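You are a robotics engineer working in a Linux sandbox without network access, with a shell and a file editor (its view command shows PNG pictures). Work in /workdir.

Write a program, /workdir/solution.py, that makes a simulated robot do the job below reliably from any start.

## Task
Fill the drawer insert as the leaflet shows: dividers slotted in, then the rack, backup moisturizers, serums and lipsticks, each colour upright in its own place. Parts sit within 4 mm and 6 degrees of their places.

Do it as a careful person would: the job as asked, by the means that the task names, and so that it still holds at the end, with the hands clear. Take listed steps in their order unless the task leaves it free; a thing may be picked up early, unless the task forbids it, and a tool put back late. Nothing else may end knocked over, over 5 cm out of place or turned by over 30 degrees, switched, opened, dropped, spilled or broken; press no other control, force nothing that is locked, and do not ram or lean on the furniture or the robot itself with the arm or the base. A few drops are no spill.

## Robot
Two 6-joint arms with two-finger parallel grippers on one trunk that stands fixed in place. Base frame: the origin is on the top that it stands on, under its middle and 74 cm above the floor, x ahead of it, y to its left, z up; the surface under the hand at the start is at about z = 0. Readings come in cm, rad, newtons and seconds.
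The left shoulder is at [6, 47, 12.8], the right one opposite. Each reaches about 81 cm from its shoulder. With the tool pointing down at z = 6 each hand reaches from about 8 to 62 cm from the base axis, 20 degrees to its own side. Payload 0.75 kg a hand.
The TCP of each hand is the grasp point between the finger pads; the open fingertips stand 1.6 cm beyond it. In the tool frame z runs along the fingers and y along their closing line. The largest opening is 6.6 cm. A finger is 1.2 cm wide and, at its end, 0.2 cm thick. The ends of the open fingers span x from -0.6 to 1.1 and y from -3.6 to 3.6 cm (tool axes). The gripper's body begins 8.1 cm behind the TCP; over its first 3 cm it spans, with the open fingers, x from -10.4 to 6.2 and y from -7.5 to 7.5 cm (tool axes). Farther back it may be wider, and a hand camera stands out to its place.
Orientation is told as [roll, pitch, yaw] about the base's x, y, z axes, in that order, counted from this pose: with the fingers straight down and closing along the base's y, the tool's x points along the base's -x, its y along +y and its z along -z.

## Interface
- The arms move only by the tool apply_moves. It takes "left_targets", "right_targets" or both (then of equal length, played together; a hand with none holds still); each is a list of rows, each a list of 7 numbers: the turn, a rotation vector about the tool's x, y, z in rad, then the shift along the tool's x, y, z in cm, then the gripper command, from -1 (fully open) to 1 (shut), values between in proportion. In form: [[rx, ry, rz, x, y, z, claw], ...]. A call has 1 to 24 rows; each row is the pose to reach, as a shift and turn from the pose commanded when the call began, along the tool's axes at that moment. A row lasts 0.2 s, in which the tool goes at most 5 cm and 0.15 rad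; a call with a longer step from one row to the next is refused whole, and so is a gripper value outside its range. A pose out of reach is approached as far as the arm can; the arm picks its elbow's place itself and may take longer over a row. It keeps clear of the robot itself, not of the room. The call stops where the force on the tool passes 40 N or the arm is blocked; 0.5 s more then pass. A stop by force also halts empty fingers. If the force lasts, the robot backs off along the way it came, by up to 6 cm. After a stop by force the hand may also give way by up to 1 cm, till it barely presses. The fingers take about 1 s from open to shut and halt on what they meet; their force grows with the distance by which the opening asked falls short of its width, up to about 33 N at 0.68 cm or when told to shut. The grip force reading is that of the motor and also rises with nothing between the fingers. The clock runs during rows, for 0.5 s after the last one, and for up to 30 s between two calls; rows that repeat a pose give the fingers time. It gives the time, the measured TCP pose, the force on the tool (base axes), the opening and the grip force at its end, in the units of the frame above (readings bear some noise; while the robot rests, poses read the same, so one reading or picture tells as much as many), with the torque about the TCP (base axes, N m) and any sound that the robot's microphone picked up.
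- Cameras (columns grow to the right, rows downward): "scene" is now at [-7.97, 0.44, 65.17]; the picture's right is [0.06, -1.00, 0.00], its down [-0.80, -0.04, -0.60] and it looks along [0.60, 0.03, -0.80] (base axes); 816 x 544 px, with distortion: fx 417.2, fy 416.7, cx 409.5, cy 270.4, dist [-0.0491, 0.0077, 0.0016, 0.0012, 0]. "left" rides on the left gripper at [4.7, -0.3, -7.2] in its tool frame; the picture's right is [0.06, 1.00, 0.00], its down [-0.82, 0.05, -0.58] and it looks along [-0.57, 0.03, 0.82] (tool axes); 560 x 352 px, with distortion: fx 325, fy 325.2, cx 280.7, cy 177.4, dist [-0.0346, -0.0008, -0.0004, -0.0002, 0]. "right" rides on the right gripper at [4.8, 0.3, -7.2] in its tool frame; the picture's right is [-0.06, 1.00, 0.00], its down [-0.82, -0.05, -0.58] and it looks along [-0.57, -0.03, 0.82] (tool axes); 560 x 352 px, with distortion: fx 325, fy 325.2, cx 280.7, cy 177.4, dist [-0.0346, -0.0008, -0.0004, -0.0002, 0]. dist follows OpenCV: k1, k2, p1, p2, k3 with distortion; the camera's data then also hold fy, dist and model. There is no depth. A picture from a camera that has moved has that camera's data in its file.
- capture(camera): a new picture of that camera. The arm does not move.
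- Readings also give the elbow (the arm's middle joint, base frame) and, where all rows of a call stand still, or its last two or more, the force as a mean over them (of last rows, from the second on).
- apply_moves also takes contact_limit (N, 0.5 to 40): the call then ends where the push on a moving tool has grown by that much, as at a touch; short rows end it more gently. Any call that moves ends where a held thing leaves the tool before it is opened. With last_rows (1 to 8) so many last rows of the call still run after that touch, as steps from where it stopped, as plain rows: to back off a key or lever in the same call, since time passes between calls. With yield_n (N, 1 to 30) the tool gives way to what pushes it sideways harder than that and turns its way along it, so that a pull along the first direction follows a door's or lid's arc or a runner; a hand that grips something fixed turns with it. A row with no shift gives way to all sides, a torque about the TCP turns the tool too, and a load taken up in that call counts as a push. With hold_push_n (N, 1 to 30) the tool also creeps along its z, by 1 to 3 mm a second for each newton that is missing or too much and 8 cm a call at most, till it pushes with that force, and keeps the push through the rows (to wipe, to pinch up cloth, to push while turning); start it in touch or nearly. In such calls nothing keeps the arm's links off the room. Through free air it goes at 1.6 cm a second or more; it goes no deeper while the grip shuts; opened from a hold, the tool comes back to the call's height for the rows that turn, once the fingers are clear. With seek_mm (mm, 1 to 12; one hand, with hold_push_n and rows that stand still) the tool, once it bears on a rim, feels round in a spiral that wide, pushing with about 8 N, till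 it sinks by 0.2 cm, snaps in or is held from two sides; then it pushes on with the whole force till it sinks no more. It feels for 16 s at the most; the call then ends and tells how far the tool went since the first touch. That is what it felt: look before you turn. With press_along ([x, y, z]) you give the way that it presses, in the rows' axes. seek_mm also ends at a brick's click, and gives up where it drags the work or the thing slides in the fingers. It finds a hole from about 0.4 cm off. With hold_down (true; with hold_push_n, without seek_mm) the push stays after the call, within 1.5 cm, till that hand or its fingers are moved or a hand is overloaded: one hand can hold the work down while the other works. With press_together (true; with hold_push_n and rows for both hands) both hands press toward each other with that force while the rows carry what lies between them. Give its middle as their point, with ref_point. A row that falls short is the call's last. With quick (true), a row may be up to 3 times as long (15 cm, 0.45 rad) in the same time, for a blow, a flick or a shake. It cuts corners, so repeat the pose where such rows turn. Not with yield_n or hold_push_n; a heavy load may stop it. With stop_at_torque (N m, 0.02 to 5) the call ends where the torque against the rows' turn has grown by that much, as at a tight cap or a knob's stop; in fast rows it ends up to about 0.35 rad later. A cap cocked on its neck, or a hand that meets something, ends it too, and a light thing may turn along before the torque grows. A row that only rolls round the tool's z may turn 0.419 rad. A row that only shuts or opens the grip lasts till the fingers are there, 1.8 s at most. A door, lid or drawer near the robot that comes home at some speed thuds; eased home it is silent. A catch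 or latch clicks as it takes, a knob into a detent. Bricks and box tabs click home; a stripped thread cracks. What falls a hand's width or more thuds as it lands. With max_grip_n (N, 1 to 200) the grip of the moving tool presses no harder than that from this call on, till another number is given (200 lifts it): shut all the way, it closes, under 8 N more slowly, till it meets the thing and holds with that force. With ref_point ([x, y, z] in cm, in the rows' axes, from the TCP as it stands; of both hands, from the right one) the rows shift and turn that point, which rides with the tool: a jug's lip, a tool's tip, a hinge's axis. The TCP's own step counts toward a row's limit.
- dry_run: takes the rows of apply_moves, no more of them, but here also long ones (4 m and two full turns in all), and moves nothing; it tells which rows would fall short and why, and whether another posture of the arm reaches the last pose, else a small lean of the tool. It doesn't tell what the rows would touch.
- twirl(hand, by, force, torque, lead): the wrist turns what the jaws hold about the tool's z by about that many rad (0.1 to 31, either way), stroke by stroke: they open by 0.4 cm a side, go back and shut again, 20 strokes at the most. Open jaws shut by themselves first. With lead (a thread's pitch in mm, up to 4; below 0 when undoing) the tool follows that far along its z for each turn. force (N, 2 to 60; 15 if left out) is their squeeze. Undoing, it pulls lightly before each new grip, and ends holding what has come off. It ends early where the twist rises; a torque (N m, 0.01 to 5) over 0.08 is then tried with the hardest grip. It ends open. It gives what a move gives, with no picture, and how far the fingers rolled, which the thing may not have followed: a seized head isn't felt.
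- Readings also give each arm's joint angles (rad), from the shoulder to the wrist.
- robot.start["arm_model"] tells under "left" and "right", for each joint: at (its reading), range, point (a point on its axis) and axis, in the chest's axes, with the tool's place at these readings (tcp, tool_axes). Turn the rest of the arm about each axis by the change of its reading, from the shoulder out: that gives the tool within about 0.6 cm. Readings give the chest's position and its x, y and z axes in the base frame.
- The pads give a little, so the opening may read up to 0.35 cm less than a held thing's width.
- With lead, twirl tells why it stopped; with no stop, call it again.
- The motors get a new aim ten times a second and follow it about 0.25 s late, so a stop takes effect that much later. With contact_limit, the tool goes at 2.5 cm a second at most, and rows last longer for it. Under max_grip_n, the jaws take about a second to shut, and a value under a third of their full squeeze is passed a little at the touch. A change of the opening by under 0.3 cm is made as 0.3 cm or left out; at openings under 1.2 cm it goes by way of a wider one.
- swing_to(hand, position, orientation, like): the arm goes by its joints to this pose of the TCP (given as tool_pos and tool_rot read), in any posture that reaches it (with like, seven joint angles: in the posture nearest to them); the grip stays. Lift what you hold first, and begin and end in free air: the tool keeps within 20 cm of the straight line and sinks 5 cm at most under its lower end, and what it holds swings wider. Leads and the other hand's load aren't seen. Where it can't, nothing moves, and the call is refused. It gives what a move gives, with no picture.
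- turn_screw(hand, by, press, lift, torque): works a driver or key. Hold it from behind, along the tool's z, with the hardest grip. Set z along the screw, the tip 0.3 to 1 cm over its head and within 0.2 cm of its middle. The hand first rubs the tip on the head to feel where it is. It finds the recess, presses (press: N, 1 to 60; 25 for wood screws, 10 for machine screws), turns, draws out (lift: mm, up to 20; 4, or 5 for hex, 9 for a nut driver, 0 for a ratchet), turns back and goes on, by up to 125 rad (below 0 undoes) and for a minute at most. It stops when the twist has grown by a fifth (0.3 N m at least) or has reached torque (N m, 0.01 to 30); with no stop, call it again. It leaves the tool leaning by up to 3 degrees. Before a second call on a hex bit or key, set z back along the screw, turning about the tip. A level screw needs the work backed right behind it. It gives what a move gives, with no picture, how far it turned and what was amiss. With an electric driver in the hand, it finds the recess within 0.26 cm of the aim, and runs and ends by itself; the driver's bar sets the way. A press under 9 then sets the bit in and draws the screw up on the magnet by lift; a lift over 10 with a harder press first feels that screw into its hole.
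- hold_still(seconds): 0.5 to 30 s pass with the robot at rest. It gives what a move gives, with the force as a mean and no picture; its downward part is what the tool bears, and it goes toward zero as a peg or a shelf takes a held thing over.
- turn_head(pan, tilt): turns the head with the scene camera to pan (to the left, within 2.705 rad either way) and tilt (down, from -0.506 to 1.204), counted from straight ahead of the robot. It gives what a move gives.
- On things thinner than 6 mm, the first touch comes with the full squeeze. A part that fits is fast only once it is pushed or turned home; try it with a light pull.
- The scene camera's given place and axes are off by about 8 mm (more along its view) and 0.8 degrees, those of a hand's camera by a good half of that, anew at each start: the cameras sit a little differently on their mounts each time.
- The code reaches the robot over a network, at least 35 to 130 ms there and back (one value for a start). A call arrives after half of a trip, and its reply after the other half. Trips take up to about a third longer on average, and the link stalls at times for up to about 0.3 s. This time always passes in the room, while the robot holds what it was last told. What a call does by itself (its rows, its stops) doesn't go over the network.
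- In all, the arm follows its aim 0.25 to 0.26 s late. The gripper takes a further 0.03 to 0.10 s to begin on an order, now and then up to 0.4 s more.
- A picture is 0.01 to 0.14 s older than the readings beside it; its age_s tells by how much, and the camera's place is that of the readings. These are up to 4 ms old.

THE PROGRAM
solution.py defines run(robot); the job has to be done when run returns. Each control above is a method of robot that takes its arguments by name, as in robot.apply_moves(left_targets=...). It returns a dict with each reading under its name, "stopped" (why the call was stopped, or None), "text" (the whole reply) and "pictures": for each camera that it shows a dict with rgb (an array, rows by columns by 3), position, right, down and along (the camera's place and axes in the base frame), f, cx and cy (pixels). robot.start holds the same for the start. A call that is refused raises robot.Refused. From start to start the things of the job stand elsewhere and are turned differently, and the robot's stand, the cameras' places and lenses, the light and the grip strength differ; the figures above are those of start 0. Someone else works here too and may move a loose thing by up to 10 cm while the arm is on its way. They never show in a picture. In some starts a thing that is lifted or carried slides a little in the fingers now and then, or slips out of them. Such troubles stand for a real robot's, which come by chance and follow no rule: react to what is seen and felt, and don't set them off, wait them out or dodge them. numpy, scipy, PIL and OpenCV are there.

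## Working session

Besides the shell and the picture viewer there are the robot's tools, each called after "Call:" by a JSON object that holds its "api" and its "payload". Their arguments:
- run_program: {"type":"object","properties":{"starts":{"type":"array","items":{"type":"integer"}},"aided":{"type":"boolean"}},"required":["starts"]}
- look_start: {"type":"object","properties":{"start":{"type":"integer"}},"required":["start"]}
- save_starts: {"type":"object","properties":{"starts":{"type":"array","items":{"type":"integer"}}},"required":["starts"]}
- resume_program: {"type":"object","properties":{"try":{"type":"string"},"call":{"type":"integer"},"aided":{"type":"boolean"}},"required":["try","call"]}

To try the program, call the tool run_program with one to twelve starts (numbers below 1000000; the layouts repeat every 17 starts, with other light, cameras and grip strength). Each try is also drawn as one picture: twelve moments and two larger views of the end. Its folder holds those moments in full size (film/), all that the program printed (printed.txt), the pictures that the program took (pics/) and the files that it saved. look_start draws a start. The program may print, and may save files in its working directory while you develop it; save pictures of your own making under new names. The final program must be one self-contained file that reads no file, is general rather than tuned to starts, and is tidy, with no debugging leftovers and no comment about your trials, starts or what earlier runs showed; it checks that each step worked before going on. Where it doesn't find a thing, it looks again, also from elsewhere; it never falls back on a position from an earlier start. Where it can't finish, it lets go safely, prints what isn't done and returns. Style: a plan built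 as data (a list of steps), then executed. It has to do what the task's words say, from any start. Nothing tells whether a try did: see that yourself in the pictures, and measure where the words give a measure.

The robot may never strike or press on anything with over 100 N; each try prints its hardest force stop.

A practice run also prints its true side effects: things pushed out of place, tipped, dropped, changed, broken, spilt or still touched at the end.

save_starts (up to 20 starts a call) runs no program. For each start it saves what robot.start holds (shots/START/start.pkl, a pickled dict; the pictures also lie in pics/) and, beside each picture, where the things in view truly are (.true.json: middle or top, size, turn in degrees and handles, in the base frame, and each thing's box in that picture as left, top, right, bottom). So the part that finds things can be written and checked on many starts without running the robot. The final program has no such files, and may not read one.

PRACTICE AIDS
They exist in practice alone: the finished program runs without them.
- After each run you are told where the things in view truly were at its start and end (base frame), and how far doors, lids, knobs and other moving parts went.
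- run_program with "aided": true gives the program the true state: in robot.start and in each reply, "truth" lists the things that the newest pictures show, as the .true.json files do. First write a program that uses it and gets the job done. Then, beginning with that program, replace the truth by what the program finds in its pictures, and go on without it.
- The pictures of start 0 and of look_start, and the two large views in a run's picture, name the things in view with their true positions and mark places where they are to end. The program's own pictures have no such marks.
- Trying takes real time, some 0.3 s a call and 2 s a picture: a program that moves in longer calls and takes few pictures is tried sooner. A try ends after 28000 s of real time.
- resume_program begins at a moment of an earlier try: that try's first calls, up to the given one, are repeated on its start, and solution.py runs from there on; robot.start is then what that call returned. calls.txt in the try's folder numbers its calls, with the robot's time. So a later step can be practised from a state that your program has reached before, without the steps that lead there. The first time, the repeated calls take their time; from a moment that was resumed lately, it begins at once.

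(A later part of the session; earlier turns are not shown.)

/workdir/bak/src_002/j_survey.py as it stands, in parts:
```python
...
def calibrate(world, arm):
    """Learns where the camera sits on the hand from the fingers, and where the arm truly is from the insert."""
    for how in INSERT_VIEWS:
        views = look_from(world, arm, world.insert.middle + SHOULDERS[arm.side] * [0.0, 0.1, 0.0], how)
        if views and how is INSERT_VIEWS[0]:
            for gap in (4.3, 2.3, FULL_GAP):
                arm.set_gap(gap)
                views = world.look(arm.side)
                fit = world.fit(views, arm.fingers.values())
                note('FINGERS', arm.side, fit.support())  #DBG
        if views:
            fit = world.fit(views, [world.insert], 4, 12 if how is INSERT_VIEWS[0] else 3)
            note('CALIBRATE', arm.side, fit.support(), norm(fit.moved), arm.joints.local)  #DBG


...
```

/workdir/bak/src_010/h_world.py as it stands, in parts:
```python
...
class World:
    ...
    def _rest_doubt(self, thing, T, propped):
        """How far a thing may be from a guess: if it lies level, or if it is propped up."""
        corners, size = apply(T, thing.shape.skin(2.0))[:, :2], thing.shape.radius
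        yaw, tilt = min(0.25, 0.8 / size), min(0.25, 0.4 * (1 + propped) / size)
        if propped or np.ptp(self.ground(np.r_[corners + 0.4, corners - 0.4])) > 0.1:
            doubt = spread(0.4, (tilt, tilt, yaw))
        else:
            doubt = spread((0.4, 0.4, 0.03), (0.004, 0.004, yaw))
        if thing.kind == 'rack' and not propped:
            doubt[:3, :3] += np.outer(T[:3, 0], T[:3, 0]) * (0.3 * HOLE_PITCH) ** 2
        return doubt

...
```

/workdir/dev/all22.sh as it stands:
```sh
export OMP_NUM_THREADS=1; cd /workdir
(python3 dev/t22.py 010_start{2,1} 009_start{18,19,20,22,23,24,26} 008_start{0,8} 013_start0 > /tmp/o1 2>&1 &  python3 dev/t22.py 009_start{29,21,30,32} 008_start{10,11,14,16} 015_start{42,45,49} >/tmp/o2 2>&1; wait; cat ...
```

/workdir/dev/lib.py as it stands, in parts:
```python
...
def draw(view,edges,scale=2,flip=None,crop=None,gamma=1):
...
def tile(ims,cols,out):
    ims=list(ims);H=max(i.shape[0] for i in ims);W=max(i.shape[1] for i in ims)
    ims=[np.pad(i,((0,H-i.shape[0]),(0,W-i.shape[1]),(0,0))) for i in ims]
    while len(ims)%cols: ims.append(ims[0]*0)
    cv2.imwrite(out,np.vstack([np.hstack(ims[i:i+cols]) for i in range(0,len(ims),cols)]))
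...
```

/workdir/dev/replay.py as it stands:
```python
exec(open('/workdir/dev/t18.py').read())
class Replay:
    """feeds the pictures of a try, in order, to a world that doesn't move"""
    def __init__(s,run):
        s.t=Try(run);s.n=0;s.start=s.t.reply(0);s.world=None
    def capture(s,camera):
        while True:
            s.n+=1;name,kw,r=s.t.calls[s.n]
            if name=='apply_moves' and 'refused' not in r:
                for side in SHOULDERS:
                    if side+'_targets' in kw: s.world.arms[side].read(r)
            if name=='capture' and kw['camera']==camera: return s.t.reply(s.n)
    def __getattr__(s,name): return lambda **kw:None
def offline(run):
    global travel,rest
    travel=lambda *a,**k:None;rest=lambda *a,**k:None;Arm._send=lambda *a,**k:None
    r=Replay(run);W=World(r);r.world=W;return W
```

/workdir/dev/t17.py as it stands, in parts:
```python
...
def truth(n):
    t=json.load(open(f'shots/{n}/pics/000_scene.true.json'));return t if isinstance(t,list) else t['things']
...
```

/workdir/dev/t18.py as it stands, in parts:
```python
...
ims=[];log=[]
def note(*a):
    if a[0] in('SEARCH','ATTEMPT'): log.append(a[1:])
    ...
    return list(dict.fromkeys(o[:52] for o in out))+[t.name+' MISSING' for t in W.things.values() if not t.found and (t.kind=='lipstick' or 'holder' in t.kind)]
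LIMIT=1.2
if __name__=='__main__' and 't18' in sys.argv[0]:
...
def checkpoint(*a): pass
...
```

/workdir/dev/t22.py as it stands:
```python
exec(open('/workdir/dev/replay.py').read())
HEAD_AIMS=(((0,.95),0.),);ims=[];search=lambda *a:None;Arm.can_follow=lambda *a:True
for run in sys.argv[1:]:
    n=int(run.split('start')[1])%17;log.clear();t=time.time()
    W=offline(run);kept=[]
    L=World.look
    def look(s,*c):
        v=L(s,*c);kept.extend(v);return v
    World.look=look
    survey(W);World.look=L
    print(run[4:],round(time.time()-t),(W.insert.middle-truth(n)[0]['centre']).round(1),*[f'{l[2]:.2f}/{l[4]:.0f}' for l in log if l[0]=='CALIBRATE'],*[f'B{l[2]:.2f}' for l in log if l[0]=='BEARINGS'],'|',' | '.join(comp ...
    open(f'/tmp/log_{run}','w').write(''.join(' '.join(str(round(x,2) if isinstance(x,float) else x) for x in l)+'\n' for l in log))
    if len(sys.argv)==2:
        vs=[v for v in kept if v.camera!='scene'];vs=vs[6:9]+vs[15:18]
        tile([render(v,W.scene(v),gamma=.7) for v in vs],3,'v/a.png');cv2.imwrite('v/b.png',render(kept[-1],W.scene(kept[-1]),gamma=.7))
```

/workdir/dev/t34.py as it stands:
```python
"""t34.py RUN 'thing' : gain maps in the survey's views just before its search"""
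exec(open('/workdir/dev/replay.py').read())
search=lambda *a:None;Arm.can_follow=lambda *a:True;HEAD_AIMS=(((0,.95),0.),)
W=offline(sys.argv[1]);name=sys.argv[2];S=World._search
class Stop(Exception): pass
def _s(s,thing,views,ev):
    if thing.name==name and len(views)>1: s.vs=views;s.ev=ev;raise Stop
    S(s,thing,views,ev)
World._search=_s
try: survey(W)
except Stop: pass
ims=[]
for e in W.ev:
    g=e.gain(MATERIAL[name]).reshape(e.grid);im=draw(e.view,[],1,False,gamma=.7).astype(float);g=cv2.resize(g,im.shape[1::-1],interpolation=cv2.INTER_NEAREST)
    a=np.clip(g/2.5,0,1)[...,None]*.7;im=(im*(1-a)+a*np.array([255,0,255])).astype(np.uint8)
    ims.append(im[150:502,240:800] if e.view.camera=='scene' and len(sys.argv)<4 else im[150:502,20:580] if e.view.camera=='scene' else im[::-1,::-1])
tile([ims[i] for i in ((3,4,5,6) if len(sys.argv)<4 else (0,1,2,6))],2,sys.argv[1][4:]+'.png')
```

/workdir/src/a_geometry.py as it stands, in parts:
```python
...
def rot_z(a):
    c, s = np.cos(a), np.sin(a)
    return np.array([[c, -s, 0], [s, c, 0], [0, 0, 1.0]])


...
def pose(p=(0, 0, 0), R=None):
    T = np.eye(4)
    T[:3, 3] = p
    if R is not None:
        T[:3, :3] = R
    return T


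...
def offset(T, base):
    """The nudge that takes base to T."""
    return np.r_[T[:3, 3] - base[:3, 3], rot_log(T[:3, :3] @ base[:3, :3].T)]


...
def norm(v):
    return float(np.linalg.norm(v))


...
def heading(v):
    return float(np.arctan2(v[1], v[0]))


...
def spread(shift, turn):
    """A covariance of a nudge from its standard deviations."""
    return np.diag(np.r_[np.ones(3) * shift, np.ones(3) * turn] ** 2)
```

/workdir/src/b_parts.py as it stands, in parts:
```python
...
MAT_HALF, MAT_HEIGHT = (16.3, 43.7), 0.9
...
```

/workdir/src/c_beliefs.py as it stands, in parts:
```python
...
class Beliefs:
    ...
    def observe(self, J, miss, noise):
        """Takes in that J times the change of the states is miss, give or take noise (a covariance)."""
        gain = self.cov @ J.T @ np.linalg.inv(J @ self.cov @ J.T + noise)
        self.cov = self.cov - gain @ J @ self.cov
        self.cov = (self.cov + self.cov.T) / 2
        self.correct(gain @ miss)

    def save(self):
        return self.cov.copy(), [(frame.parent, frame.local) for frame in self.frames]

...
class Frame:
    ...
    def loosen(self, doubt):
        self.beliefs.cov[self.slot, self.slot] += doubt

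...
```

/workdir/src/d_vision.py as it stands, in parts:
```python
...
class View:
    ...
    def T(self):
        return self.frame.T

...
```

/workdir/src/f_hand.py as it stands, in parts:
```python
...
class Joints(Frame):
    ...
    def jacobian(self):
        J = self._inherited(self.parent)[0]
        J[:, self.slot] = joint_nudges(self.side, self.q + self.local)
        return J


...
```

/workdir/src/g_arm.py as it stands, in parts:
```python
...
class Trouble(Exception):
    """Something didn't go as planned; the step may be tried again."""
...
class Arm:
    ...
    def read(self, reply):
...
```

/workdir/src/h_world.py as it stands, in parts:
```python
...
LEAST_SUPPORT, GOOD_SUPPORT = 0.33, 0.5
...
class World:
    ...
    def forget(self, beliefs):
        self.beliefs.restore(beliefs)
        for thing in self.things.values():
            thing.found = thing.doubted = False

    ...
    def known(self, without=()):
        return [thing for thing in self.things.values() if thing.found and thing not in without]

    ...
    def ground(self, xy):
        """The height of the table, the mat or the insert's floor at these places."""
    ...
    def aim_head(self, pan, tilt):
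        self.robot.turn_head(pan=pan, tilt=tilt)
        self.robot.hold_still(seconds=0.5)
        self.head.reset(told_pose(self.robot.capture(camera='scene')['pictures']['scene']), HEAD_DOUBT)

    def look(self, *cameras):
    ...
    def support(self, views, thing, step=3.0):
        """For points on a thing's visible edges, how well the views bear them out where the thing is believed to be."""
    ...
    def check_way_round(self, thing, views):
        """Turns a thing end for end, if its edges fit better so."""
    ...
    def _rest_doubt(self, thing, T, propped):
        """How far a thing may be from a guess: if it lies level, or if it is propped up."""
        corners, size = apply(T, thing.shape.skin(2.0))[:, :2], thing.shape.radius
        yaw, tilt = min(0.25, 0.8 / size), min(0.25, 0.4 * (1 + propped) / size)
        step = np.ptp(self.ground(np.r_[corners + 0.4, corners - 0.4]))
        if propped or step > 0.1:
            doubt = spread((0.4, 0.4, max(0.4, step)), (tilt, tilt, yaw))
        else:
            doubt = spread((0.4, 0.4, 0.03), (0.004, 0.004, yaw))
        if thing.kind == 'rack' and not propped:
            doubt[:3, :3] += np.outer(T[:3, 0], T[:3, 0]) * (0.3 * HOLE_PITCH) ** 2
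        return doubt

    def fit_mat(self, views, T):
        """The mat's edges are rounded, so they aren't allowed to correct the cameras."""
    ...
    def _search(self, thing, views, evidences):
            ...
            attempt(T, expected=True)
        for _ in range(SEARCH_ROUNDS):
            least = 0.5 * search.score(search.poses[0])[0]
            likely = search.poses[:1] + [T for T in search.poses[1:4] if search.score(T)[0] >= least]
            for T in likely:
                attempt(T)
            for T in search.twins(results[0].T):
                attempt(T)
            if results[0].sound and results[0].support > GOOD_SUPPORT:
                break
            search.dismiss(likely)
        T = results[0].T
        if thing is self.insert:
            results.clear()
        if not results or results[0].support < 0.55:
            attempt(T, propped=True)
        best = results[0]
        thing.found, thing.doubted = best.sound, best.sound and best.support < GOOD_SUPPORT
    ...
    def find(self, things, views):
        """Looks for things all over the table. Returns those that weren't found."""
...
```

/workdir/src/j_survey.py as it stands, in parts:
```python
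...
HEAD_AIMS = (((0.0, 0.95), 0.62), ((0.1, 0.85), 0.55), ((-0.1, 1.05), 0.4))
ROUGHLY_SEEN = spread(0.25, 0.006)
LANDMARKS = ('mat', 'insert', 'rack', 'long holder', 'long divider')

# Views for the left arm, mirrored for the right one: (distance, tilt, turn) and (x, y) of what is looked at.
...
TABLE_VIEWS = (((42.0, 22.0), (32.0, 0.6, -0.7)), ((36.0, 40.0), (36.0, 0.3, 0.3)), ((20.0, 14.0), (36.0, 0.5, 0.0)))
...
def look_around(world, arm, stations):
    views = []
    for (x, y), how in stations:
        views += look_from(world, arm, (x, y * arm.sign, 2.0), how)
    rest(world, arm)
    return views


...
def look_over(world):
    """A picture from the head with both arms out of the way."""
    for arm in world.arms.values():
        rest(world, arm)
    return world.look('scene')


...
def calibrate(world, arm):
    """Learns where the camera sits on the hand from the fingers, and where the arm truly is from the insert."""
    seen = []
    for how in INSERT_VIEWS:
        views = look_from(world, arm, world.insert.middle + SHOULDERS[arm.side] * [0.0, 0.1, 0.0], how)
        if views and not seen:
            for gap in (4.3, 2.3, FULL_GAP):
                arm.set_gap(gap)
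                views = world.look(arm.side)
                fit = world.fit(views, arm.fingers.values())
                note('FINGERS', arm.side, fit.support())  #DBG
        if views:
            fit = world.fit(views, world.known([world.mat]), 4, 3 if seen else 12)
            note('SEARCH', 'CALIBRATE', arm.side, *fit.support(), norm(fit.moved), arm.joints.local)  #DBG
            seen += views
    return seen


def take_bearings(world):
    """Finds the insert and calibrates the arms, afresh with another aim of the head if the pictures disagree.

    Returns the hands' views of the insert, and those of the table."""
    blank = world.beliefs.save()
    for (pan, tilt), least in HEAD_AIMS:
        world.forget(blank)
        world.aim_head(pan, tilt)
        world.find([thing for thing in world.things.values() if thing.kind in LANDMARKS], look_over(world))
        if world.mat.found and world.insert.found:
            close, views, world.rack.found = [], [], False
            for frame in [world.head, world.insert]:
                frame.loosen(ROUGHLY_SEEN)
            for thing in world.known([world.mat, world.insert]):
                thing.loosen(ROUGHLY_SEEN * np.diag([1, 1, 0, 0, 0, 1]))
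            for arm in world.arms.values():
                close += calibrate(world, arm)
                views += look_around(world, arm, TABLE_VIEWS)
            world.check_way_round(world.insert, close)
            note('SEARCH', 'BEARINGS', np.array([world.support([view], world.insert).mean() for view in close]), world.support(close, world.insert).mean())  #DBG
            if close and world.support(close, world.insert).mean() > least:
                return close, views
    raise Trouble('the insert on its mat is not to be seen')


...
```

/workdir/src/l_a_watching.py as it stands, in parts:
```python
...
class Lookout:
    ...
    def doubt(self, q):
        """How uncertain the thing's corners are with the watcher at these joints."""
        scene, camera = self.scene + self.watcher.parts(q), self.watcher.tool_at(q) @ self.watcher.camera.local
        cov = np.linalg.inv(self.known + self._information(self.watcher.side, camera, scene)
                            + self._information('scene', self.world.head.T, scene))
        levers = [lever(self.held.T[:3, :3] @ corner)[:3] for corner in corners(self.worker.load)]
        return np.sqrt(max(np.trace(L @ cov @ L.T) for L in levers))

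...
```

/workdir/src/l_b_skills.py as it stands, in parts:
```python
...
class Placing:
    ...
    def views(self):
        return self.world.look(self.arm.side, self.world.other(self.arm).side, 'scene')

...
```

```bash
cd /workdir && grep -E "CALIB|BEAR|True|False" /tmp/log_015_start42 | cut -c1-130 | head -36; cat > dev/t35.py <<'E'
"""t35.py RUN : overlays of the calibration views"""
exec(open('/workdir/dev/replay.py').read())
search=lambda *a:None;Arm.can_follow=lambda *a:True;HEAD_AIMS=(((0,.95),0.),)
W=offline(sys.argv[1]);ims=[];F=World.fit
def fit(s,views,things,rounds=3,tries=1):
    f=F(s,views,things,rounds,tries)
    if rounds==4 and views[0].camera!='scene' and len(views)==1:
        ims.append(draw(views[0],f.edges,1));print(*['%.2f(%d)'%f.support(t) for t in things],norm(f.moved).__round__(1))
    return f
World.fit=fit
take_bearings(W);tile(ims,3,'v/a.png')
E
export OMP_NUM_THREADS=1; python3 dev/t35.py 015_start42
```

```text
insert True [42.325  5.102  2.022] tilt 1 sup 0.62 [305.]
rack True [ 34.203 -41.605   2.759] tilt 4 sup 0.82 [84. 59. 47.]
long holder True [25.432  4.551  2.297] tilt 0 sup 0.81 [116.]
long divider 1 True [23.645  4.491  2.295] tilt 0 sup 0.89 [61. 61. 52. 44.]
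long divider 2 True [26.939  4.514  2.299] tilt 0 sup 0.79 [50. 43.]
CALIBRATE left 0.64 736 3.46 [ 0.006  0.005  0.002 -0.026  0.015 -0.009]
CALIBRATE left 0.81 931 4.0 [ 0.009 -0.001 -0.    -0.021  0.031  0.003]
CALIBRATE left 0.63 683 2.18 [ 0.009 -0.003  0.001 -0.019  0.034  0.005]
CALIBRATE right 0.76 612 3.15 [-0.003 -0.001 -0.     0.015  0.027 -0.082]
CALIBRATE right 0.75 659 0.88 [-0.003 -0.001 -0.     0.014  0.028 -0.082]
CALIBRATE right 0.5 841 3.29 [-0.    -0.002  0.     0.018  0.036 -0.078]
BEARINGS [0.554 0.778 0.626 0.73  0.725 0.723] 0.7
rack True [ 31.489 -41.08    2.278] tilt 5 sup 0.71 [32. 29.  5. -2.]
white jar True [44.049 29.698  3.383] tilt 0 sup 0.70 [146.  55.  55.  49.]
blue jar True [46.668 36.534  3.35 ] tilt 0 sup 0.68 [104.  44.  23.  14.]
pink jar True [37.458 36.681  3.383] tilt 0 sup 0.77 [89. 28. 26. 23.]
green jar True [41.053 47.119  3.171] tilt 3 sup 0.71 [51. 25. 24. 19.]
short holder True [ 43.454 -17.704   2.328] tilt 0 sup 0.62 [155.]
short divider 1 False [0.  0.  1.4] tilt 0 sup 0.53 [64. 14. 13.  6.  6.  6.  6.  4. -4. -4. -6. -9.]
short divider 2 False [0.  0.  1.4] tilt 0 sup 0.53 [64. 14. 13.  3.  3.  2.  1.  1.  1.  1. -2. -4. -9.]
short divider 3 False [0.  0.  1.4] tilt 0 sup 0.53 [64. 12.  3.  1.  1.  1.  1.  0.  0. -2. -3. -4.]
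brown serum True [27.582 37.22   5.438] tilt 0 sup 0.75 [54.]
black serum True [34.799 26.269  5.43 ] tilt 0 sup 0.65 [49. 17.  7.]
yellow serum True [24.782 48.28   5.441] tilt 0 sup 0.65 [52. 10.]
teal serum True [12.317 16.354  4.531] tilt 0 sup 0.54 [13.  8.]
red lipstick True [14.354  5.489  0.949] tilt 90 sup 0.64 [53. 37. 35.]
pink lipstick False [0.    0.    3.715] tilt 0 sup 0.47 [ 0.  0.  0.  0.  0.  0.  0.  0.  0.  0.  0.  0. -0. -1. -1. -1. -7.]
orange lipstick False [0.    0.    3.715] tilt 0 sup 0.38 [ 6.  0.  0.  0.  0.  0.  0.  0.  0.  0.  0.  0. -2.]
purple lipstick False [0.    0.    3.715] tilt 0 sup 0.00 [ 0.  0.  0.  0.  0.  0.  0.  0.  0.  0.  0.  0.  0.  0.  0. -6.]
black lipstick True [ 28.116 -18.974   4.614] tilt 0 sup 0.67 [16. 15.  8.  5. -1. -4. -8.]
0.61(397) 0.54(44) 0.73(127) 0.67(168) 3.5
0.79(647) 0.56(47) 0.00(0) 0.93(237) 4.0
0.66(494) 0.44(63) 0.66(73) 0.56(53) 2.2
0.74(529) 0.80(27) 0.00(0) 0.95(56) 3.1
0.73(574) 0.82(28) 0.00(0) 0.93(57) 0.9
0.72(499) 0.67(58) 0.06(107) 0.10(177) 3.3
```

View /workdir/v/a.png

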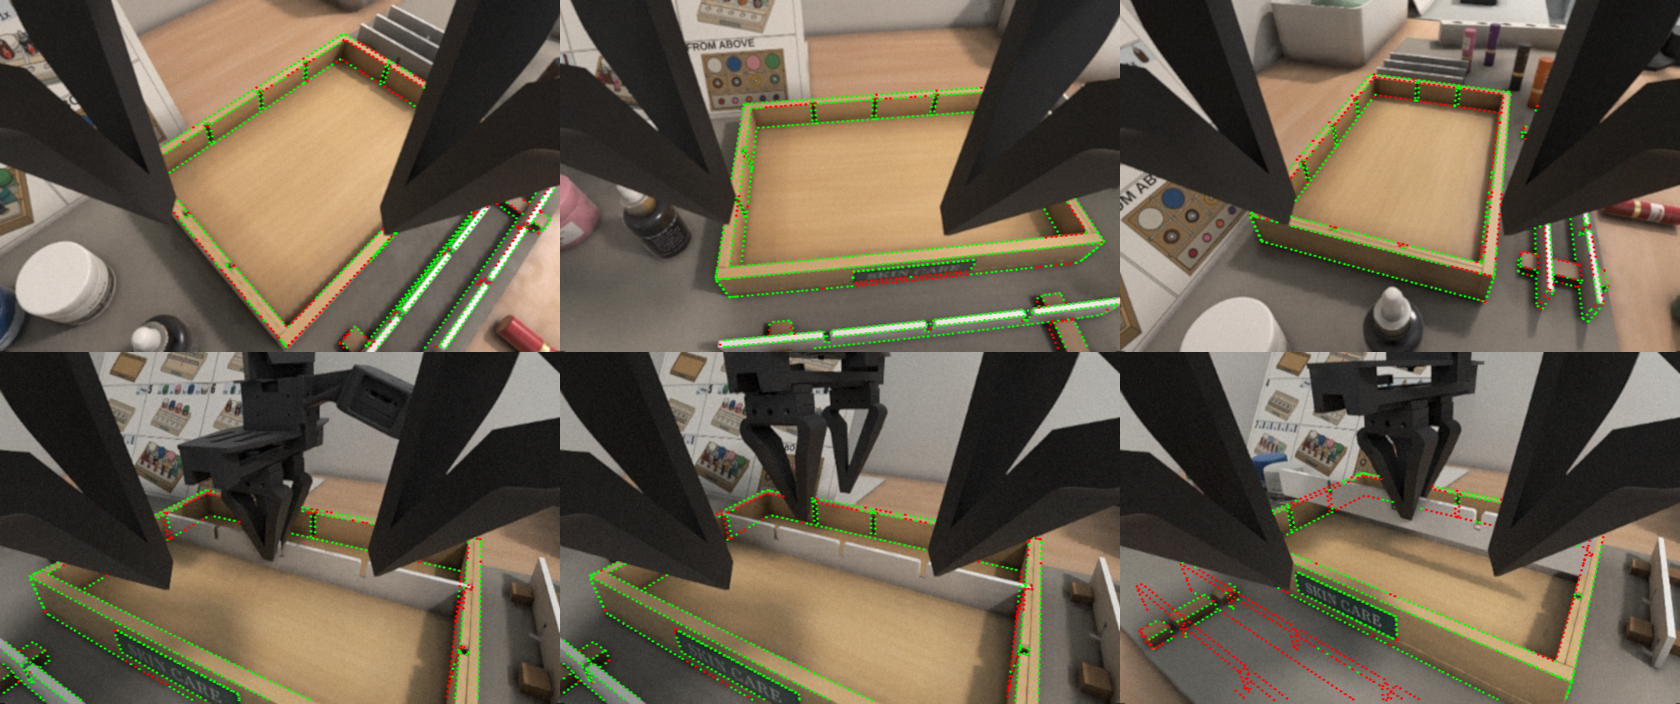

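```bash
cd /workdir && python3 - <<'E'
s=open('dev/replay.py').read()
s=s.replace("    global travel,rest\n","    global travel,rest,look_from\n    look_from=lambda W,arm,*a:W.look(arm.side) if next(kw['camera'] for name,kw,_ in r.t.calls[r.n+1:] if name=='capture')==arm.side else []\n")
open('dev/replay.py','w').write(s)
E
sed -i 's/python3 dev/python3 -u dev/g' dev/all22.sh; bash dev/all22.sh > /tmp/all22.txt 2>&1; cut -c1-220 /tmp/all22.txt
```

```text
start2 57 [ 0.   0.4 -0. ] 0.55/3 0.70/5 0.54/3 0.66/4 0.72/5 0.71/3 B0.68 | 
start1 54 [-0.6 -0.1 -0.1] 0.73/2 0.86/2 0.76/2 0.82/3 0.81/3 0.79/2 B0.81 | yellow serum MISSING
start18 55 [-0.2 -0.1 -0.1] 0.71/3 0.84/3 0.75/2 0.83/2 0.80/3 0.77/3 B0.78 | yellow serum MISSING | black lipstick MISSING
start19 48 [-0.   0.3 -0.1] 0.71/2 0.81/3 0.65/2 0.71/4 0.78/4 0.76/2 B0.73 | 
start20 45 [-0.3 -0.7 -0. ] 0.69/3 0.85/3 0.78/2 0.67/4 0.81/4 0.69/2 B0.77 | 
start22 44 [-0.2 -0.  -0. ] 0.68/3 0.83/3 0.68/2 0.79/4 0.78/2 0.73/2 B0.75 | 
start23 46 [-0.1 -0.3 -0. ] 0.65/4 0.67/4 0.64/2 0.65/3 0.63/4 0.73/4 B0.76 | 
start24 44 [ 0.6  0.2 -0. ] 0.74/3 0.87/3 0.75/2 0.67/3 0.83/2 0.70/3 B0.78 | 
start26 44 [-0.1 -0.4 -0.1] 0.71/3 0.83/4 0.70/2 0.78/3 0.79/2 0.70/2 B0.75 | 
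start0 47 [ 0.1 -0.2 -0.1] 0.57/4 0.63/3 0.56/2 0.55/5 0.52/7 0.57/6 B0.66 | blue jar off [0.5 0.2 0.3] tilt 9/0 yaw 0 | brown serum MISSING | yellow serum off [ 2.3  2.1 -1.8] tilt 84/0 yaw 0
start8 45 [-0.5  0.1 -0. ] 0.70/3 0.86/2 0.74/2 0.73/4 0.79/3 0.68/2 B0.77 | 
start0 45 [ 0.2  0.  -0. ] 0.62/3 0.63/4 0.62/2 0.61/2 0.64/3 0.61/3 B0.73 | yellow serum off [ 2.   2.3 -2.5] tilt 83/0 yaw 0
start29 59 [ 0.  -0.1  0. ] 0.71/4 0.67/3 0.67/2 0.60/3 0.61/2 0.56/4 B0.75 | short divider off [0.  3.5 0. ] tilt 0/0 yaw -0
start21 43 [-0.9  0.5 -0.1] 0.71/3 0.80/3 0.66/3 0.70/3 0.83/3 0.76/3 B0.76 | 
start30 48 [-0.3  0.1 -0. ] 0.73/2 0.74/3 0.68/3 0.74/4 0.79/3 0.66/2 B0.75 | 
start32 47 [-0.4  0.3 -0. ] 0.65/2 0.82/3 0.61/2 0.74/3 0.80/3 0.75/3 B0.73 | 
start10 46 [-0.2 -0.1 -0. ] 0.70/2 0.85/2 0.77/2 0.70/3 0.81/3 0.69/3 B0.77 | blue jar off [ 0.4  0.4 -0.4] tilt 8/21 yaw 0
start11 47 [-0.3  0.2 -0. ] 0.63/3 0.76/4 0.72/3 0.61/2 0.69/2 0.77/1 B0.70 | 
start14 47 [-0.3 -0.2 -0.1] 0.60/3 0.82/4 0.70/2 0.70/3 0.78/3 0.65/2 B0.73 | 
start16 45 [-0.4  0.2 -0. ] 0.70/3 0.83/3 0.71/3 0.82/3 0.81/2 0.77/3 B0.79 | 
start42 42 [-0.2  0.  -0.1] 0.64/3 0.81/4 0.63/2 0.76/5 0.76/4 0.73/2 B0.72 | 
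start45 44 [-0.   0.1 -0. ] 0.71/2 0.76/4 0.74/3 0.61/4 0.76/3 0.70/2 B0.70 | 
start49 44 [-0.3  0.3 -0. ] 0.67/2 0.80/3 0.61/2 0.70/4 0.78/3 0.70/2 B0.70 | 
```

```bash
cd /workdir && export OMP_NUM_THREADS=1; (python3 dev/t35.py 009_start23 > /tmp/o1; cp v/a.png v/b.png; python3 dev/t35.py 008_start0 > /tmp/o2); cat /tmp/o1; echo; cat /tmp/o2; grep -h "yellow" /tmp/log_009_start18 /tmp/log_013_start0 | cut -c1-130 | head -24
```

```text
0.68(488) 0.53(62) 0.57(183) 0.67(195) 4.4
0.83(645) 0.48(73) 0.99(13) 0.29(243) 4.2
0.69(474) 0.37(57) 0.73(78) 0.21(44) 1.9
0.77(476) 0.40(57) 0.88(104) 0.14(137) 3.1
0.74(608) 0.66(90) 0.87(125) 0.13(207) 4.0
0.82(485) 0.48(60) 0.68(67) 0.34(67) 4.0

0.65(515) 0.56(16) 0.32(141) 0.51(106) 3.8
0.75(674) 0.85(26) 0.13(168) 0.00(0) 3.1
0.65(498) 0.42(64) 0.35(80) 0.31(68) 2.4
0.57(480) 0.33(40) 0.46(126) 0.71(92) 5.0
0.68(596) 0.56(73) 0.26(233) 0.12(94) 7.0
0.65(471) 0.47(47) 0.26(66) 0.29(49) 6.3
yellow serum [47.054 47.559  2.69 ] [46.716 47.043  3.894] 0.11 0.41 0.43 84 0.41 15.84
yellow serum [46.085 46.873  2.69 ] [46.189 46.096  2.175] -0.06 -2.3 0.32 91 0.64 10.26
yellow serum [43.737 45.746  3.894] [43.66  45.919  4.861] 0.13 -2.78 0.33 97 0.54 9.52
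yellow serum [61.123 31.213  4.535] [61.123 31.213  4.535] 1.0 1.35 0.0 0 0.0 0.0
yellow serum [59.897 15.363  4.535] [59.897 15.363  4.535] 1.0 -1.18 0.0 0 0.0 0.0
yellow serum [58.213 19.299  4.535] [58.213 19.299  4.535] 1.0 -0.98 0.0 0 0.0 0.0
yellow serum [57.633 31.213  1.79 ] [57.633 31.213  1.79 ] 0.0 -2.03 0.0 0 0.0 0.0
yellow serum [43.737 45.746  3.894] [43.66  45.919  4.861] 0.13 -2.78 0.33 97 -0.42 -4.32
yellow serum [61.805 23.211  4.535] [61.805 23.211  4.535] 1.0 1.9 0.0 0 0.0 0.0
yellow serum [59.545 28.156  4.535] [59.545 28.156  4.535] 1.0 2.89 0.0 0 0.0 0.0
yellow serum [62.239 33.159  4.535] [62.239 33.159  4.535] 1.0 0.09 0.0 0 0.0 0.0
yellow serum [58.472 21.332  1.79 ] [58.472 21.332  1.79 ] 0.0 1.14 0.0 0 0.0 0.0
yellow serum [43.737 45.746  3.894] [43.66  45.919  4.861] 0.13 -2.78 0.33 97 -0.42 -4.32
yellow serum [59.534 35.631  4.535] [59.534 35.631  4.535] 1.0 0.38 0.0 0 0.0 0.0
yellow serum [61.931 18.083  4.535] [61.931 18.083  4.535] 1.0 -2.7 0.0 0 0.0 0.0
yellow serum [60.719 23.051  4.535] [60.719 23.051  4.535] 1.0 1.13 0.0 0 0.0 0.0
yellow serum [58.205 38.103  1.79 ] [58.205 38.103  1.79 ] 0.0 -2.04 0.0 0 0.0 0.0
yellow serum [43.737 45.746  3.894] [43.66  45.919  4.861] 0.13 -2.78 0.33 97 -0.42 -4.32
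yellow serum [46.716 47.043  3.894] [47.168 47.214  4.675] 0.02 0.34 0.43 80 -0.55 -4.81
yellow serum False [0.    0.    4.535] tilt 0 sup 0.43 [ 16.  10.  10.   0.   0.   0.   0.   0.   0.   0.   0.   0.   0.   0.   0.
yellow serum [34.592 48.91   1.79 ] [34.458 48.619  2.332] 0.1 -2.38 0.36 99 1.06 18.25
yellow serum [36.811 50.867  2.332] [36.804 51.171  2.842] 0.13 0.86 0.52 69 1.31 30.02
yellow serum [36.804 51.171  2.842] [36.759 51.166  2.938] 0.15 0.87 0.49 68 1.26 27.8
yellow serum True [36.804 51.171  2.842] tilt 83 sup 0.52 [30. 21. 18.]
```

View /workdir/v/a.png

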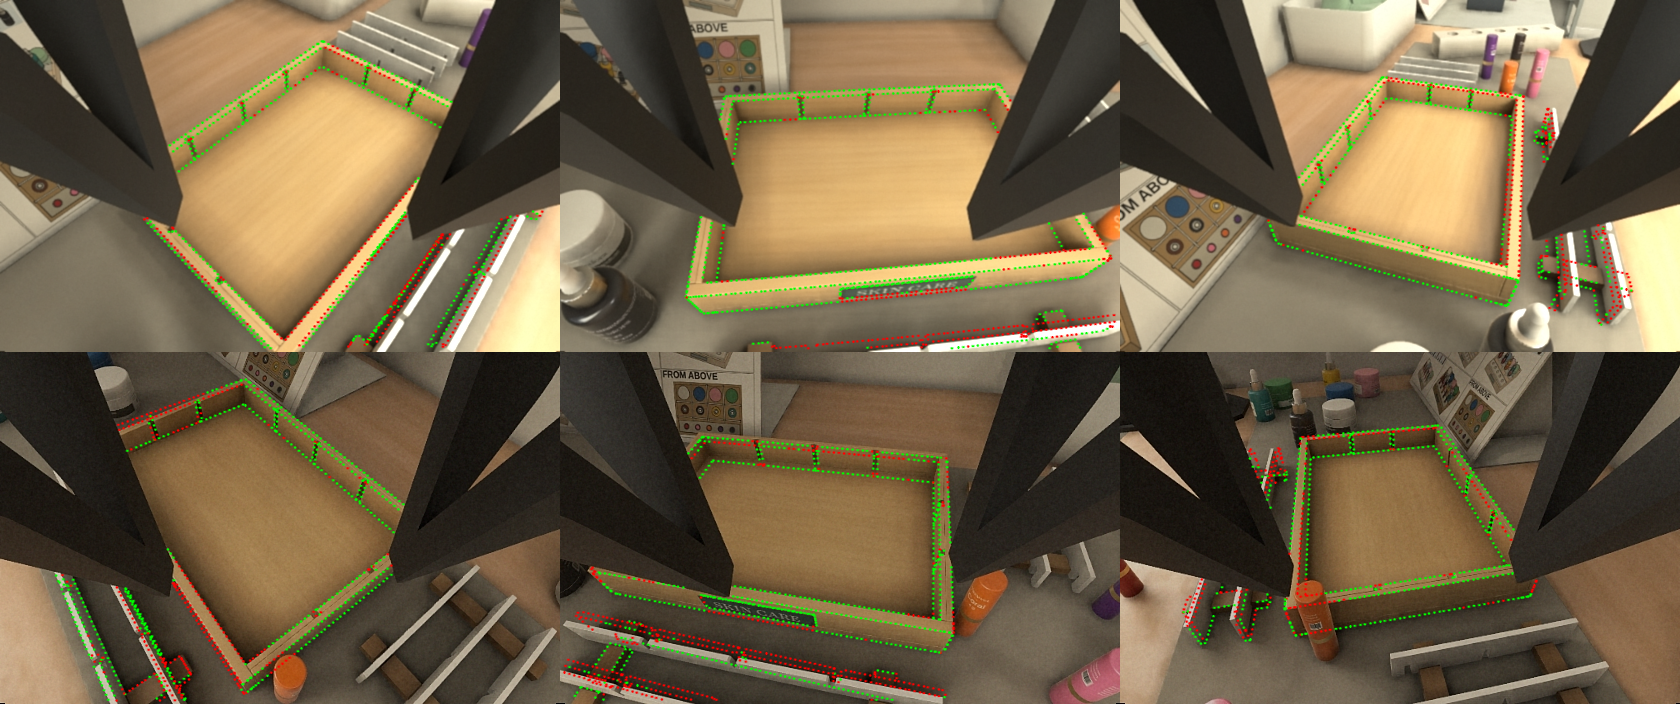

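```bash
cd /workdir && python3 - <<'E'
def sub(f,a,b,n=1):
    s=open('src/'+f).read();assert s.count(a)>=1,(f,a);assert n==0 or s.count(a)==n,(f,a,s.count(a));open('src/'+f,'w').write(s.replace(a,b))
s=open('src/j_survey.py').read()
a=s.index("def take_bearings(world):")
s=s[:a]+'''def level_insert(world):
    """Takes in that the insert lies flat on the mat, unless it is seen to be propped up."""
    insert = world.insert
    flat = pose(np.r_[insert.T[:2, 3], MAT_HEIGHT], rot_z(heading(insert.T[:3, 0])))
    miss = offset(flat, insert.T)[2:5]
    note('SEARCH', 'LEVEL', miss, np.sqrt(np.diag(world.beliefs.doubt(insert))[2:5]))  #DBG
    if norm(miss[1:]) < 0.02:
        world.beliefs.observe(insert.jacobian()[2:5], miss, np.diag([0.04, 0.003, 0.003]) ** 2)


def take_bearings(world):
    """Finds the insert and calibrates the arms, afresh with another aim of the head if the pictures disagree.

    Returns the hands' views of the insert, and those of the table."""
    blank = world.beliefs.save()
    for (pan, tilt), least in HEAD_AIMS:
        world.forget(blank)
        world.aim_head(pan, tilt)
        if not world.find([world.mat, world.insert], look_over(world)):
            world.insert.loosen(ROUGHLY_SEEN)
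            close, views = [], []
            for arm in world.arms.values():
                close += calibrate(world, arm)
                views += look_around(world, arm, TABLE_VIEWS)
            world.check_way_round(world.insert, close)
            note('SEARCH', 'BEARINGS', np.array([world.support([view], world.insert).mean() for view in close]), world.support(close, world.insert).mean())  #DBG
            if close and world.support(close, world.insert).mean() > least:
                return close, views
    raise Trouble('the insert on its mat is not to be seen')


def survey(world):
    close, views = take_bearings(world)
    level_insert(world)
    views += world.look('scene')
    world.fit(views, [world.insert], tries=3)
    world.fit_mat(views, world.mat.T)
    world.find([thing for thing in world.things.values() if not thing.found], views)
    for thing in world.known():
        if thing.kind.endswith('divider'):
            world.fit(close, [thing])
        if thing.kind == 'short divider':
            world.check_way_round(thing, close + views)
    checkpoint(world, 'survey')  #DBG
    search(world, [thing for thing in world.things.values() if thing.doubted or not thing.found])
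'''
s=s.replace("LANDMARKS = ('mat', 'insert', 'rack', 'long holder', 'long divider')\n","").replace("fit = world.fit(views, world.known([world.mat]), 4,","fit = world.fit(views, [world.insert], 4,")
open('src/j_survey.py','w').write(s)
sub('h_world.py',"""            if results[0].sound and results[0].support > GOOD_SUPPORT:
""","""            if least <= 0 or results[0].sound and results[0].support > GOOD_SUPPORT:
""")
E
sed -i "s/\*\[f'B{l\[2\]:.2f}' for l in log if l\[0\]=='BEARINGS'\],/*[f'B{l[2]:.2f}' for l in log if l[0]=='BEARINGS'],*[f'L{l[1][0]:.1f},{norm(l[1][1:]):.3f}' for l in log if l[0]=='LEVEL'],/" dev/t22.py
sed -i 's/^LIMIT=1.2/LIMIT=.7/' dev/t18.py
bash dev/all22.sh > /tmp/all22.txt 2>&1; cut -c1-250 /tmp/all22.txt
```

```text
start2 37 [-0.   0.3 -0.1] 0.58/2 0.78/3 0.56/2 0.72/1 0.71/2 0.78/1 B0.69 L0.1,0.002 | teal serum off [-0.5 -0.4  0.8] tilt 3/0 yaw 0
start1 39 [-0.5 -0.1 -0.1] 0.74/2 0.84/1 0.83/1 0.85/2 0.82/1 0.82/1 B0.81 L0.0,0.009 | yellow serum MISSING
start18 38 [-0.3 -0.1 -0. ] 0.68/2 0.86/1 0.79/1 0.84/2 0.81/1 0.81/1 B0.80 L0.3,0.009 | black lipstick MISSING
start19 36 [-0.1  0.3 -0.1] 0.68/1 0.80/1 0.67/1 0.74/1 0.74/1 0.80/1 B0.74 L0.1,0.002 | teal serum off [-0.5 -0.4  0.8] tilt 3/0 yaw 0
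start20 36 [-0.2 -0.7 -0. ] 0.71/2 0.83/2 0.81/1 0.74/2 0.82/1 0.75/2 B0.78 L0.1,0.006 | 
start22 35 [-0.3  0.  -0. ] 0.66/3 0.80/2 0.69/1 0.84/2 0.78/1 0.78/1 B0.76 L0.0,0.002 | 
start23 37 [-0.  -0.4 -0. ] 0.69/2 0.85/1 0.69/1 0.81/1 0.75/1 0.83/1 B0.77 L-0.0,0.003 | yellow serum off [-0.3 -0.5  0.8] tilt 5/0 yaw 0
start24 37 [ 0.6  0.1 -0. ] 0.77/2 0.88/2 0.78/1 0.70/2 0.84/1 0.80/1 B0.78 L0.1,0.005 | 
start26 40 [-0.  -0.4 -0. ] 0.66/2 0.81/1 0.75/1 0.85/2 0.75/1 0.76/1 B0.76 L-0.1,0.002 | 
start0 37 [ 0.3 -0.  -0.1] 0.65/2 0.76/1 0.66/1 0.75/2 0.81/1 0.70/1 B0.72 L-0.0,0.002 | short holder MISSING
start8 37 [-0.6  0.1 -0. ] 0.68/1 0.85/2 0.80/1 0.77/2 0.82/2 0.74/1 B0.78 L0.1,0.004 | 
start0 37 [ 0.2  0.  -0. ] 0.75/2 0.77/1 0.71/1 0.69/2 0.79/1 0.69/1 B0.74 L-0.1,0.002 | yellow serum off [-0.4 -0.5  0.7] tilt 6/0 yaw 0
start29 49 [ 0.  -0.1 -0. ] 0.77/1 0.83/1 0.77/1 0.74/1 0.78/1 0.62/1 B0.75 L0.1,0.006 | 
start21 34 [-0.9  0.5 -0.1] 0.73/3 0.79/2 0.69/1 0.69/2 0.83/1 0.83/2 B0.76 L-0.1,0.005 | 
start30 37 [-0.2  0.1 -0. ] 0.73/1 0.77/2 0.71/1 0.78/1 0.83/2 0.66/1 B0.76 L0.2,0.006 | 
start32 35 [-0.4  0.3 -0. ] 0.66/2 0.77/1 0.64/0 0.78/2 0.74/2 0.77/1 B0.73 L0.0,0.002 | 
start10 38 [-0.2 -0.1 -0. ] 0.68/1 0.84/1 0.82/1 0.73/1 0.83/1 0.71/1 B0.77 L0.0,0.005 | blue jar off [ 0.3  0.3 -0.4] tilt 8/21 yaw 0 | brown serum off [ 0.3  0.1 -0.4] tilt 98/90 yaw 0
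start11 39 [-0.2  0.2 -0.1] 0.62/2 0.65/2 0.73/2 0.69/2 0.61/1 0.80/1 B0.68 L-0.2,0.063 | brown serum MISSING | black lipstick MISSING
start14 38 [-0.4 -0.2 -0.1] 0.64/3 0.84/2 0.74/1 0.77/2 0.80/1 0.69/1 B0.74 L0.1,0.002 | 
start16 39 [-0.4  0.3 -0.1] 0.68/2 0.80/1 0.78/1 0.85/2 0.79/1 0.82/2 B0.79 L-0.2,0.003 | brown serum off [-0.3 -0.1 -1.1] tilt 1/0 yaw 0
start42 35 [-0.3  0.  -0.1] 0.61/3 0.81/2 0.59/1 0.81/2 0.77/2 0.76/1 B0.72 L0.3,0.005 | 
start45 37 [-0.1  0.2 -0. ] 0.69/2 0.64/2 0.77/1 0.64/1 0.65/2 0.70/1 B0.68 L-0.3,0.048 | 
start49 35 [-0.3  0.3 -0. ] 0.63/2 0.74/1 0.62/1 0.81/2 0.69/1 0.72/1 B0.71 L0.0,0.001 | 
```

```bash
cd /workdir && python3 - <<'E'
def sub(f,a,b,n=1):
    s=open('src/'+f).read();assert s.count(a)>=1,(f,a);assert n==0 or s.count(a)==n,(f,a,s.count(a));open('src/'+f,'w').write(s.replace(a,b))
sub('h_world.py',"""        step = np.ptp(self.ground(np.r_[corners + 0.4, corners - 0.4]))
        if propped or step > 0.1:
            doubt = spread((0.4, 0.4, max(0.4, step)), (tilt, tilt, yaw))
""","""        if propped or np.ptp(self.ground(np.r_[corners + 0.4, corners - 0.4])) > 0.1:
            doubt = spread(0.4, (tilt, tilt, yaw))
""")
E
cp -r src bak/src_011; grep -h -E "brown|black lip" /tmp/log_008_start11 | cut -c1-120 | head -24; grep -h -E "^short h" /tmp/log_008_start0 | cut -c1-130 | head -8; export OMP_NUM_THREADS=1; (python3 dev/t34.py 008_start11 "brown serum" L & python3 dev/t34.py 010_start1 "yellow serum" L; wait); python3 -c "
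import cv2,numpy as np
cv2.imwrite('v/a.png',np.vstack([cv2.imread('start11.png'),cv2.imread('start1.png')]))"; rm start11.png start1.png; python3 -c "
exec(open('dev/t18.py').read())
print([(t['centre'],t['tilt']) for t in truth(11)][10],[(t['centre'],t['tilt']) for t in truth(1)][12])"
```

```text
brown serum [34.126 47.008  5.435] [34.723 47.645  5.418] 1.0 -2.33 0.42 93 -0.03 3.18
brown serum [34.723 47.645  5.418] [34.77  47.681  5.372] 1.0 -2.33 0.4 106 -0.01 3.49
brown serum False [0.    0.    4.535] tilt 0 sup 0.42 [ 3. -3.]
black lipstick [ 33.123 -24.085   1.82 ] [ 33.277 -24.213   1.827] 0.0 2.63 0.27 84 0.42 0.02
black lipstick [ 30.721 -22.767   1.82 ] [ 31.196 -23.02    1.818] 0.0 -0.51 0.3 85 0.29 2.61
black lipstick [ 29.44  -22.03    4.615] [ 29.363 -21.893   4.61 ] 1.0 -2.11 0.31 86 0.23 2.17
black lipstick [ 31.196 -23.02    1.818] [ 32.33  -23.663   1.8  ] -0.0 2.63 0.28 82 0.41 1.2
black lipstick [37.73  27.166  1.82 ] [37.827 27.23   1.82 ] -0.0 1.23 0.0 37 0.0 -4.44
black lipstick [ 46.058 -16.33    1.82 ] [ 44.628 -16.417   1.808] -0.0 -1.76 0.39 43 -0.13 0.14
black lipstick [ 31.196 -23.02    1.818] [ 32.33  -23.663   1.8  ] -0.0 2.63 0.28 82 -0.11 -1.12
black lipstick [29.955 25.364  4.615] [29.549 25.216  4.609] 1.0 2.35 0.0 12 0.0 -1.44
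black lipstick [ 31.196 -23.02    1.818] [ 32.33  -23.663   1.8  ] -0.0 2.63 0.28 82 -0.11 -1.12
black lipstick [ 31.196 -23.02    1.818] [ 31.406 -23.101   1.138] -0.16 -0.59 0.36 66 -0.19 -0.65
black lipstick False [0.    0.    3.715] tilt 0 sup 0.30 [ 3.  2.  1.  0.  0. -1. -1. -1. -4. -7.]
short holder [25.368 -0.821  2.3  ] [25.531 -0.659  2.214] 1.0 -1.54 0.41 710 -0.05 14.66
short holder [25.531 -0.659  2.214] [25.544 -0.702  2.164] 1.0 -1.54 0.4 724 -0.04 16.62
short holder False [0.  0.  1.4] tilt 0 sup 0.41 [15. 10.]
([21.5, 28.1, 5.4], 0) ([46.4, 47.0, 5.4], 0)
```

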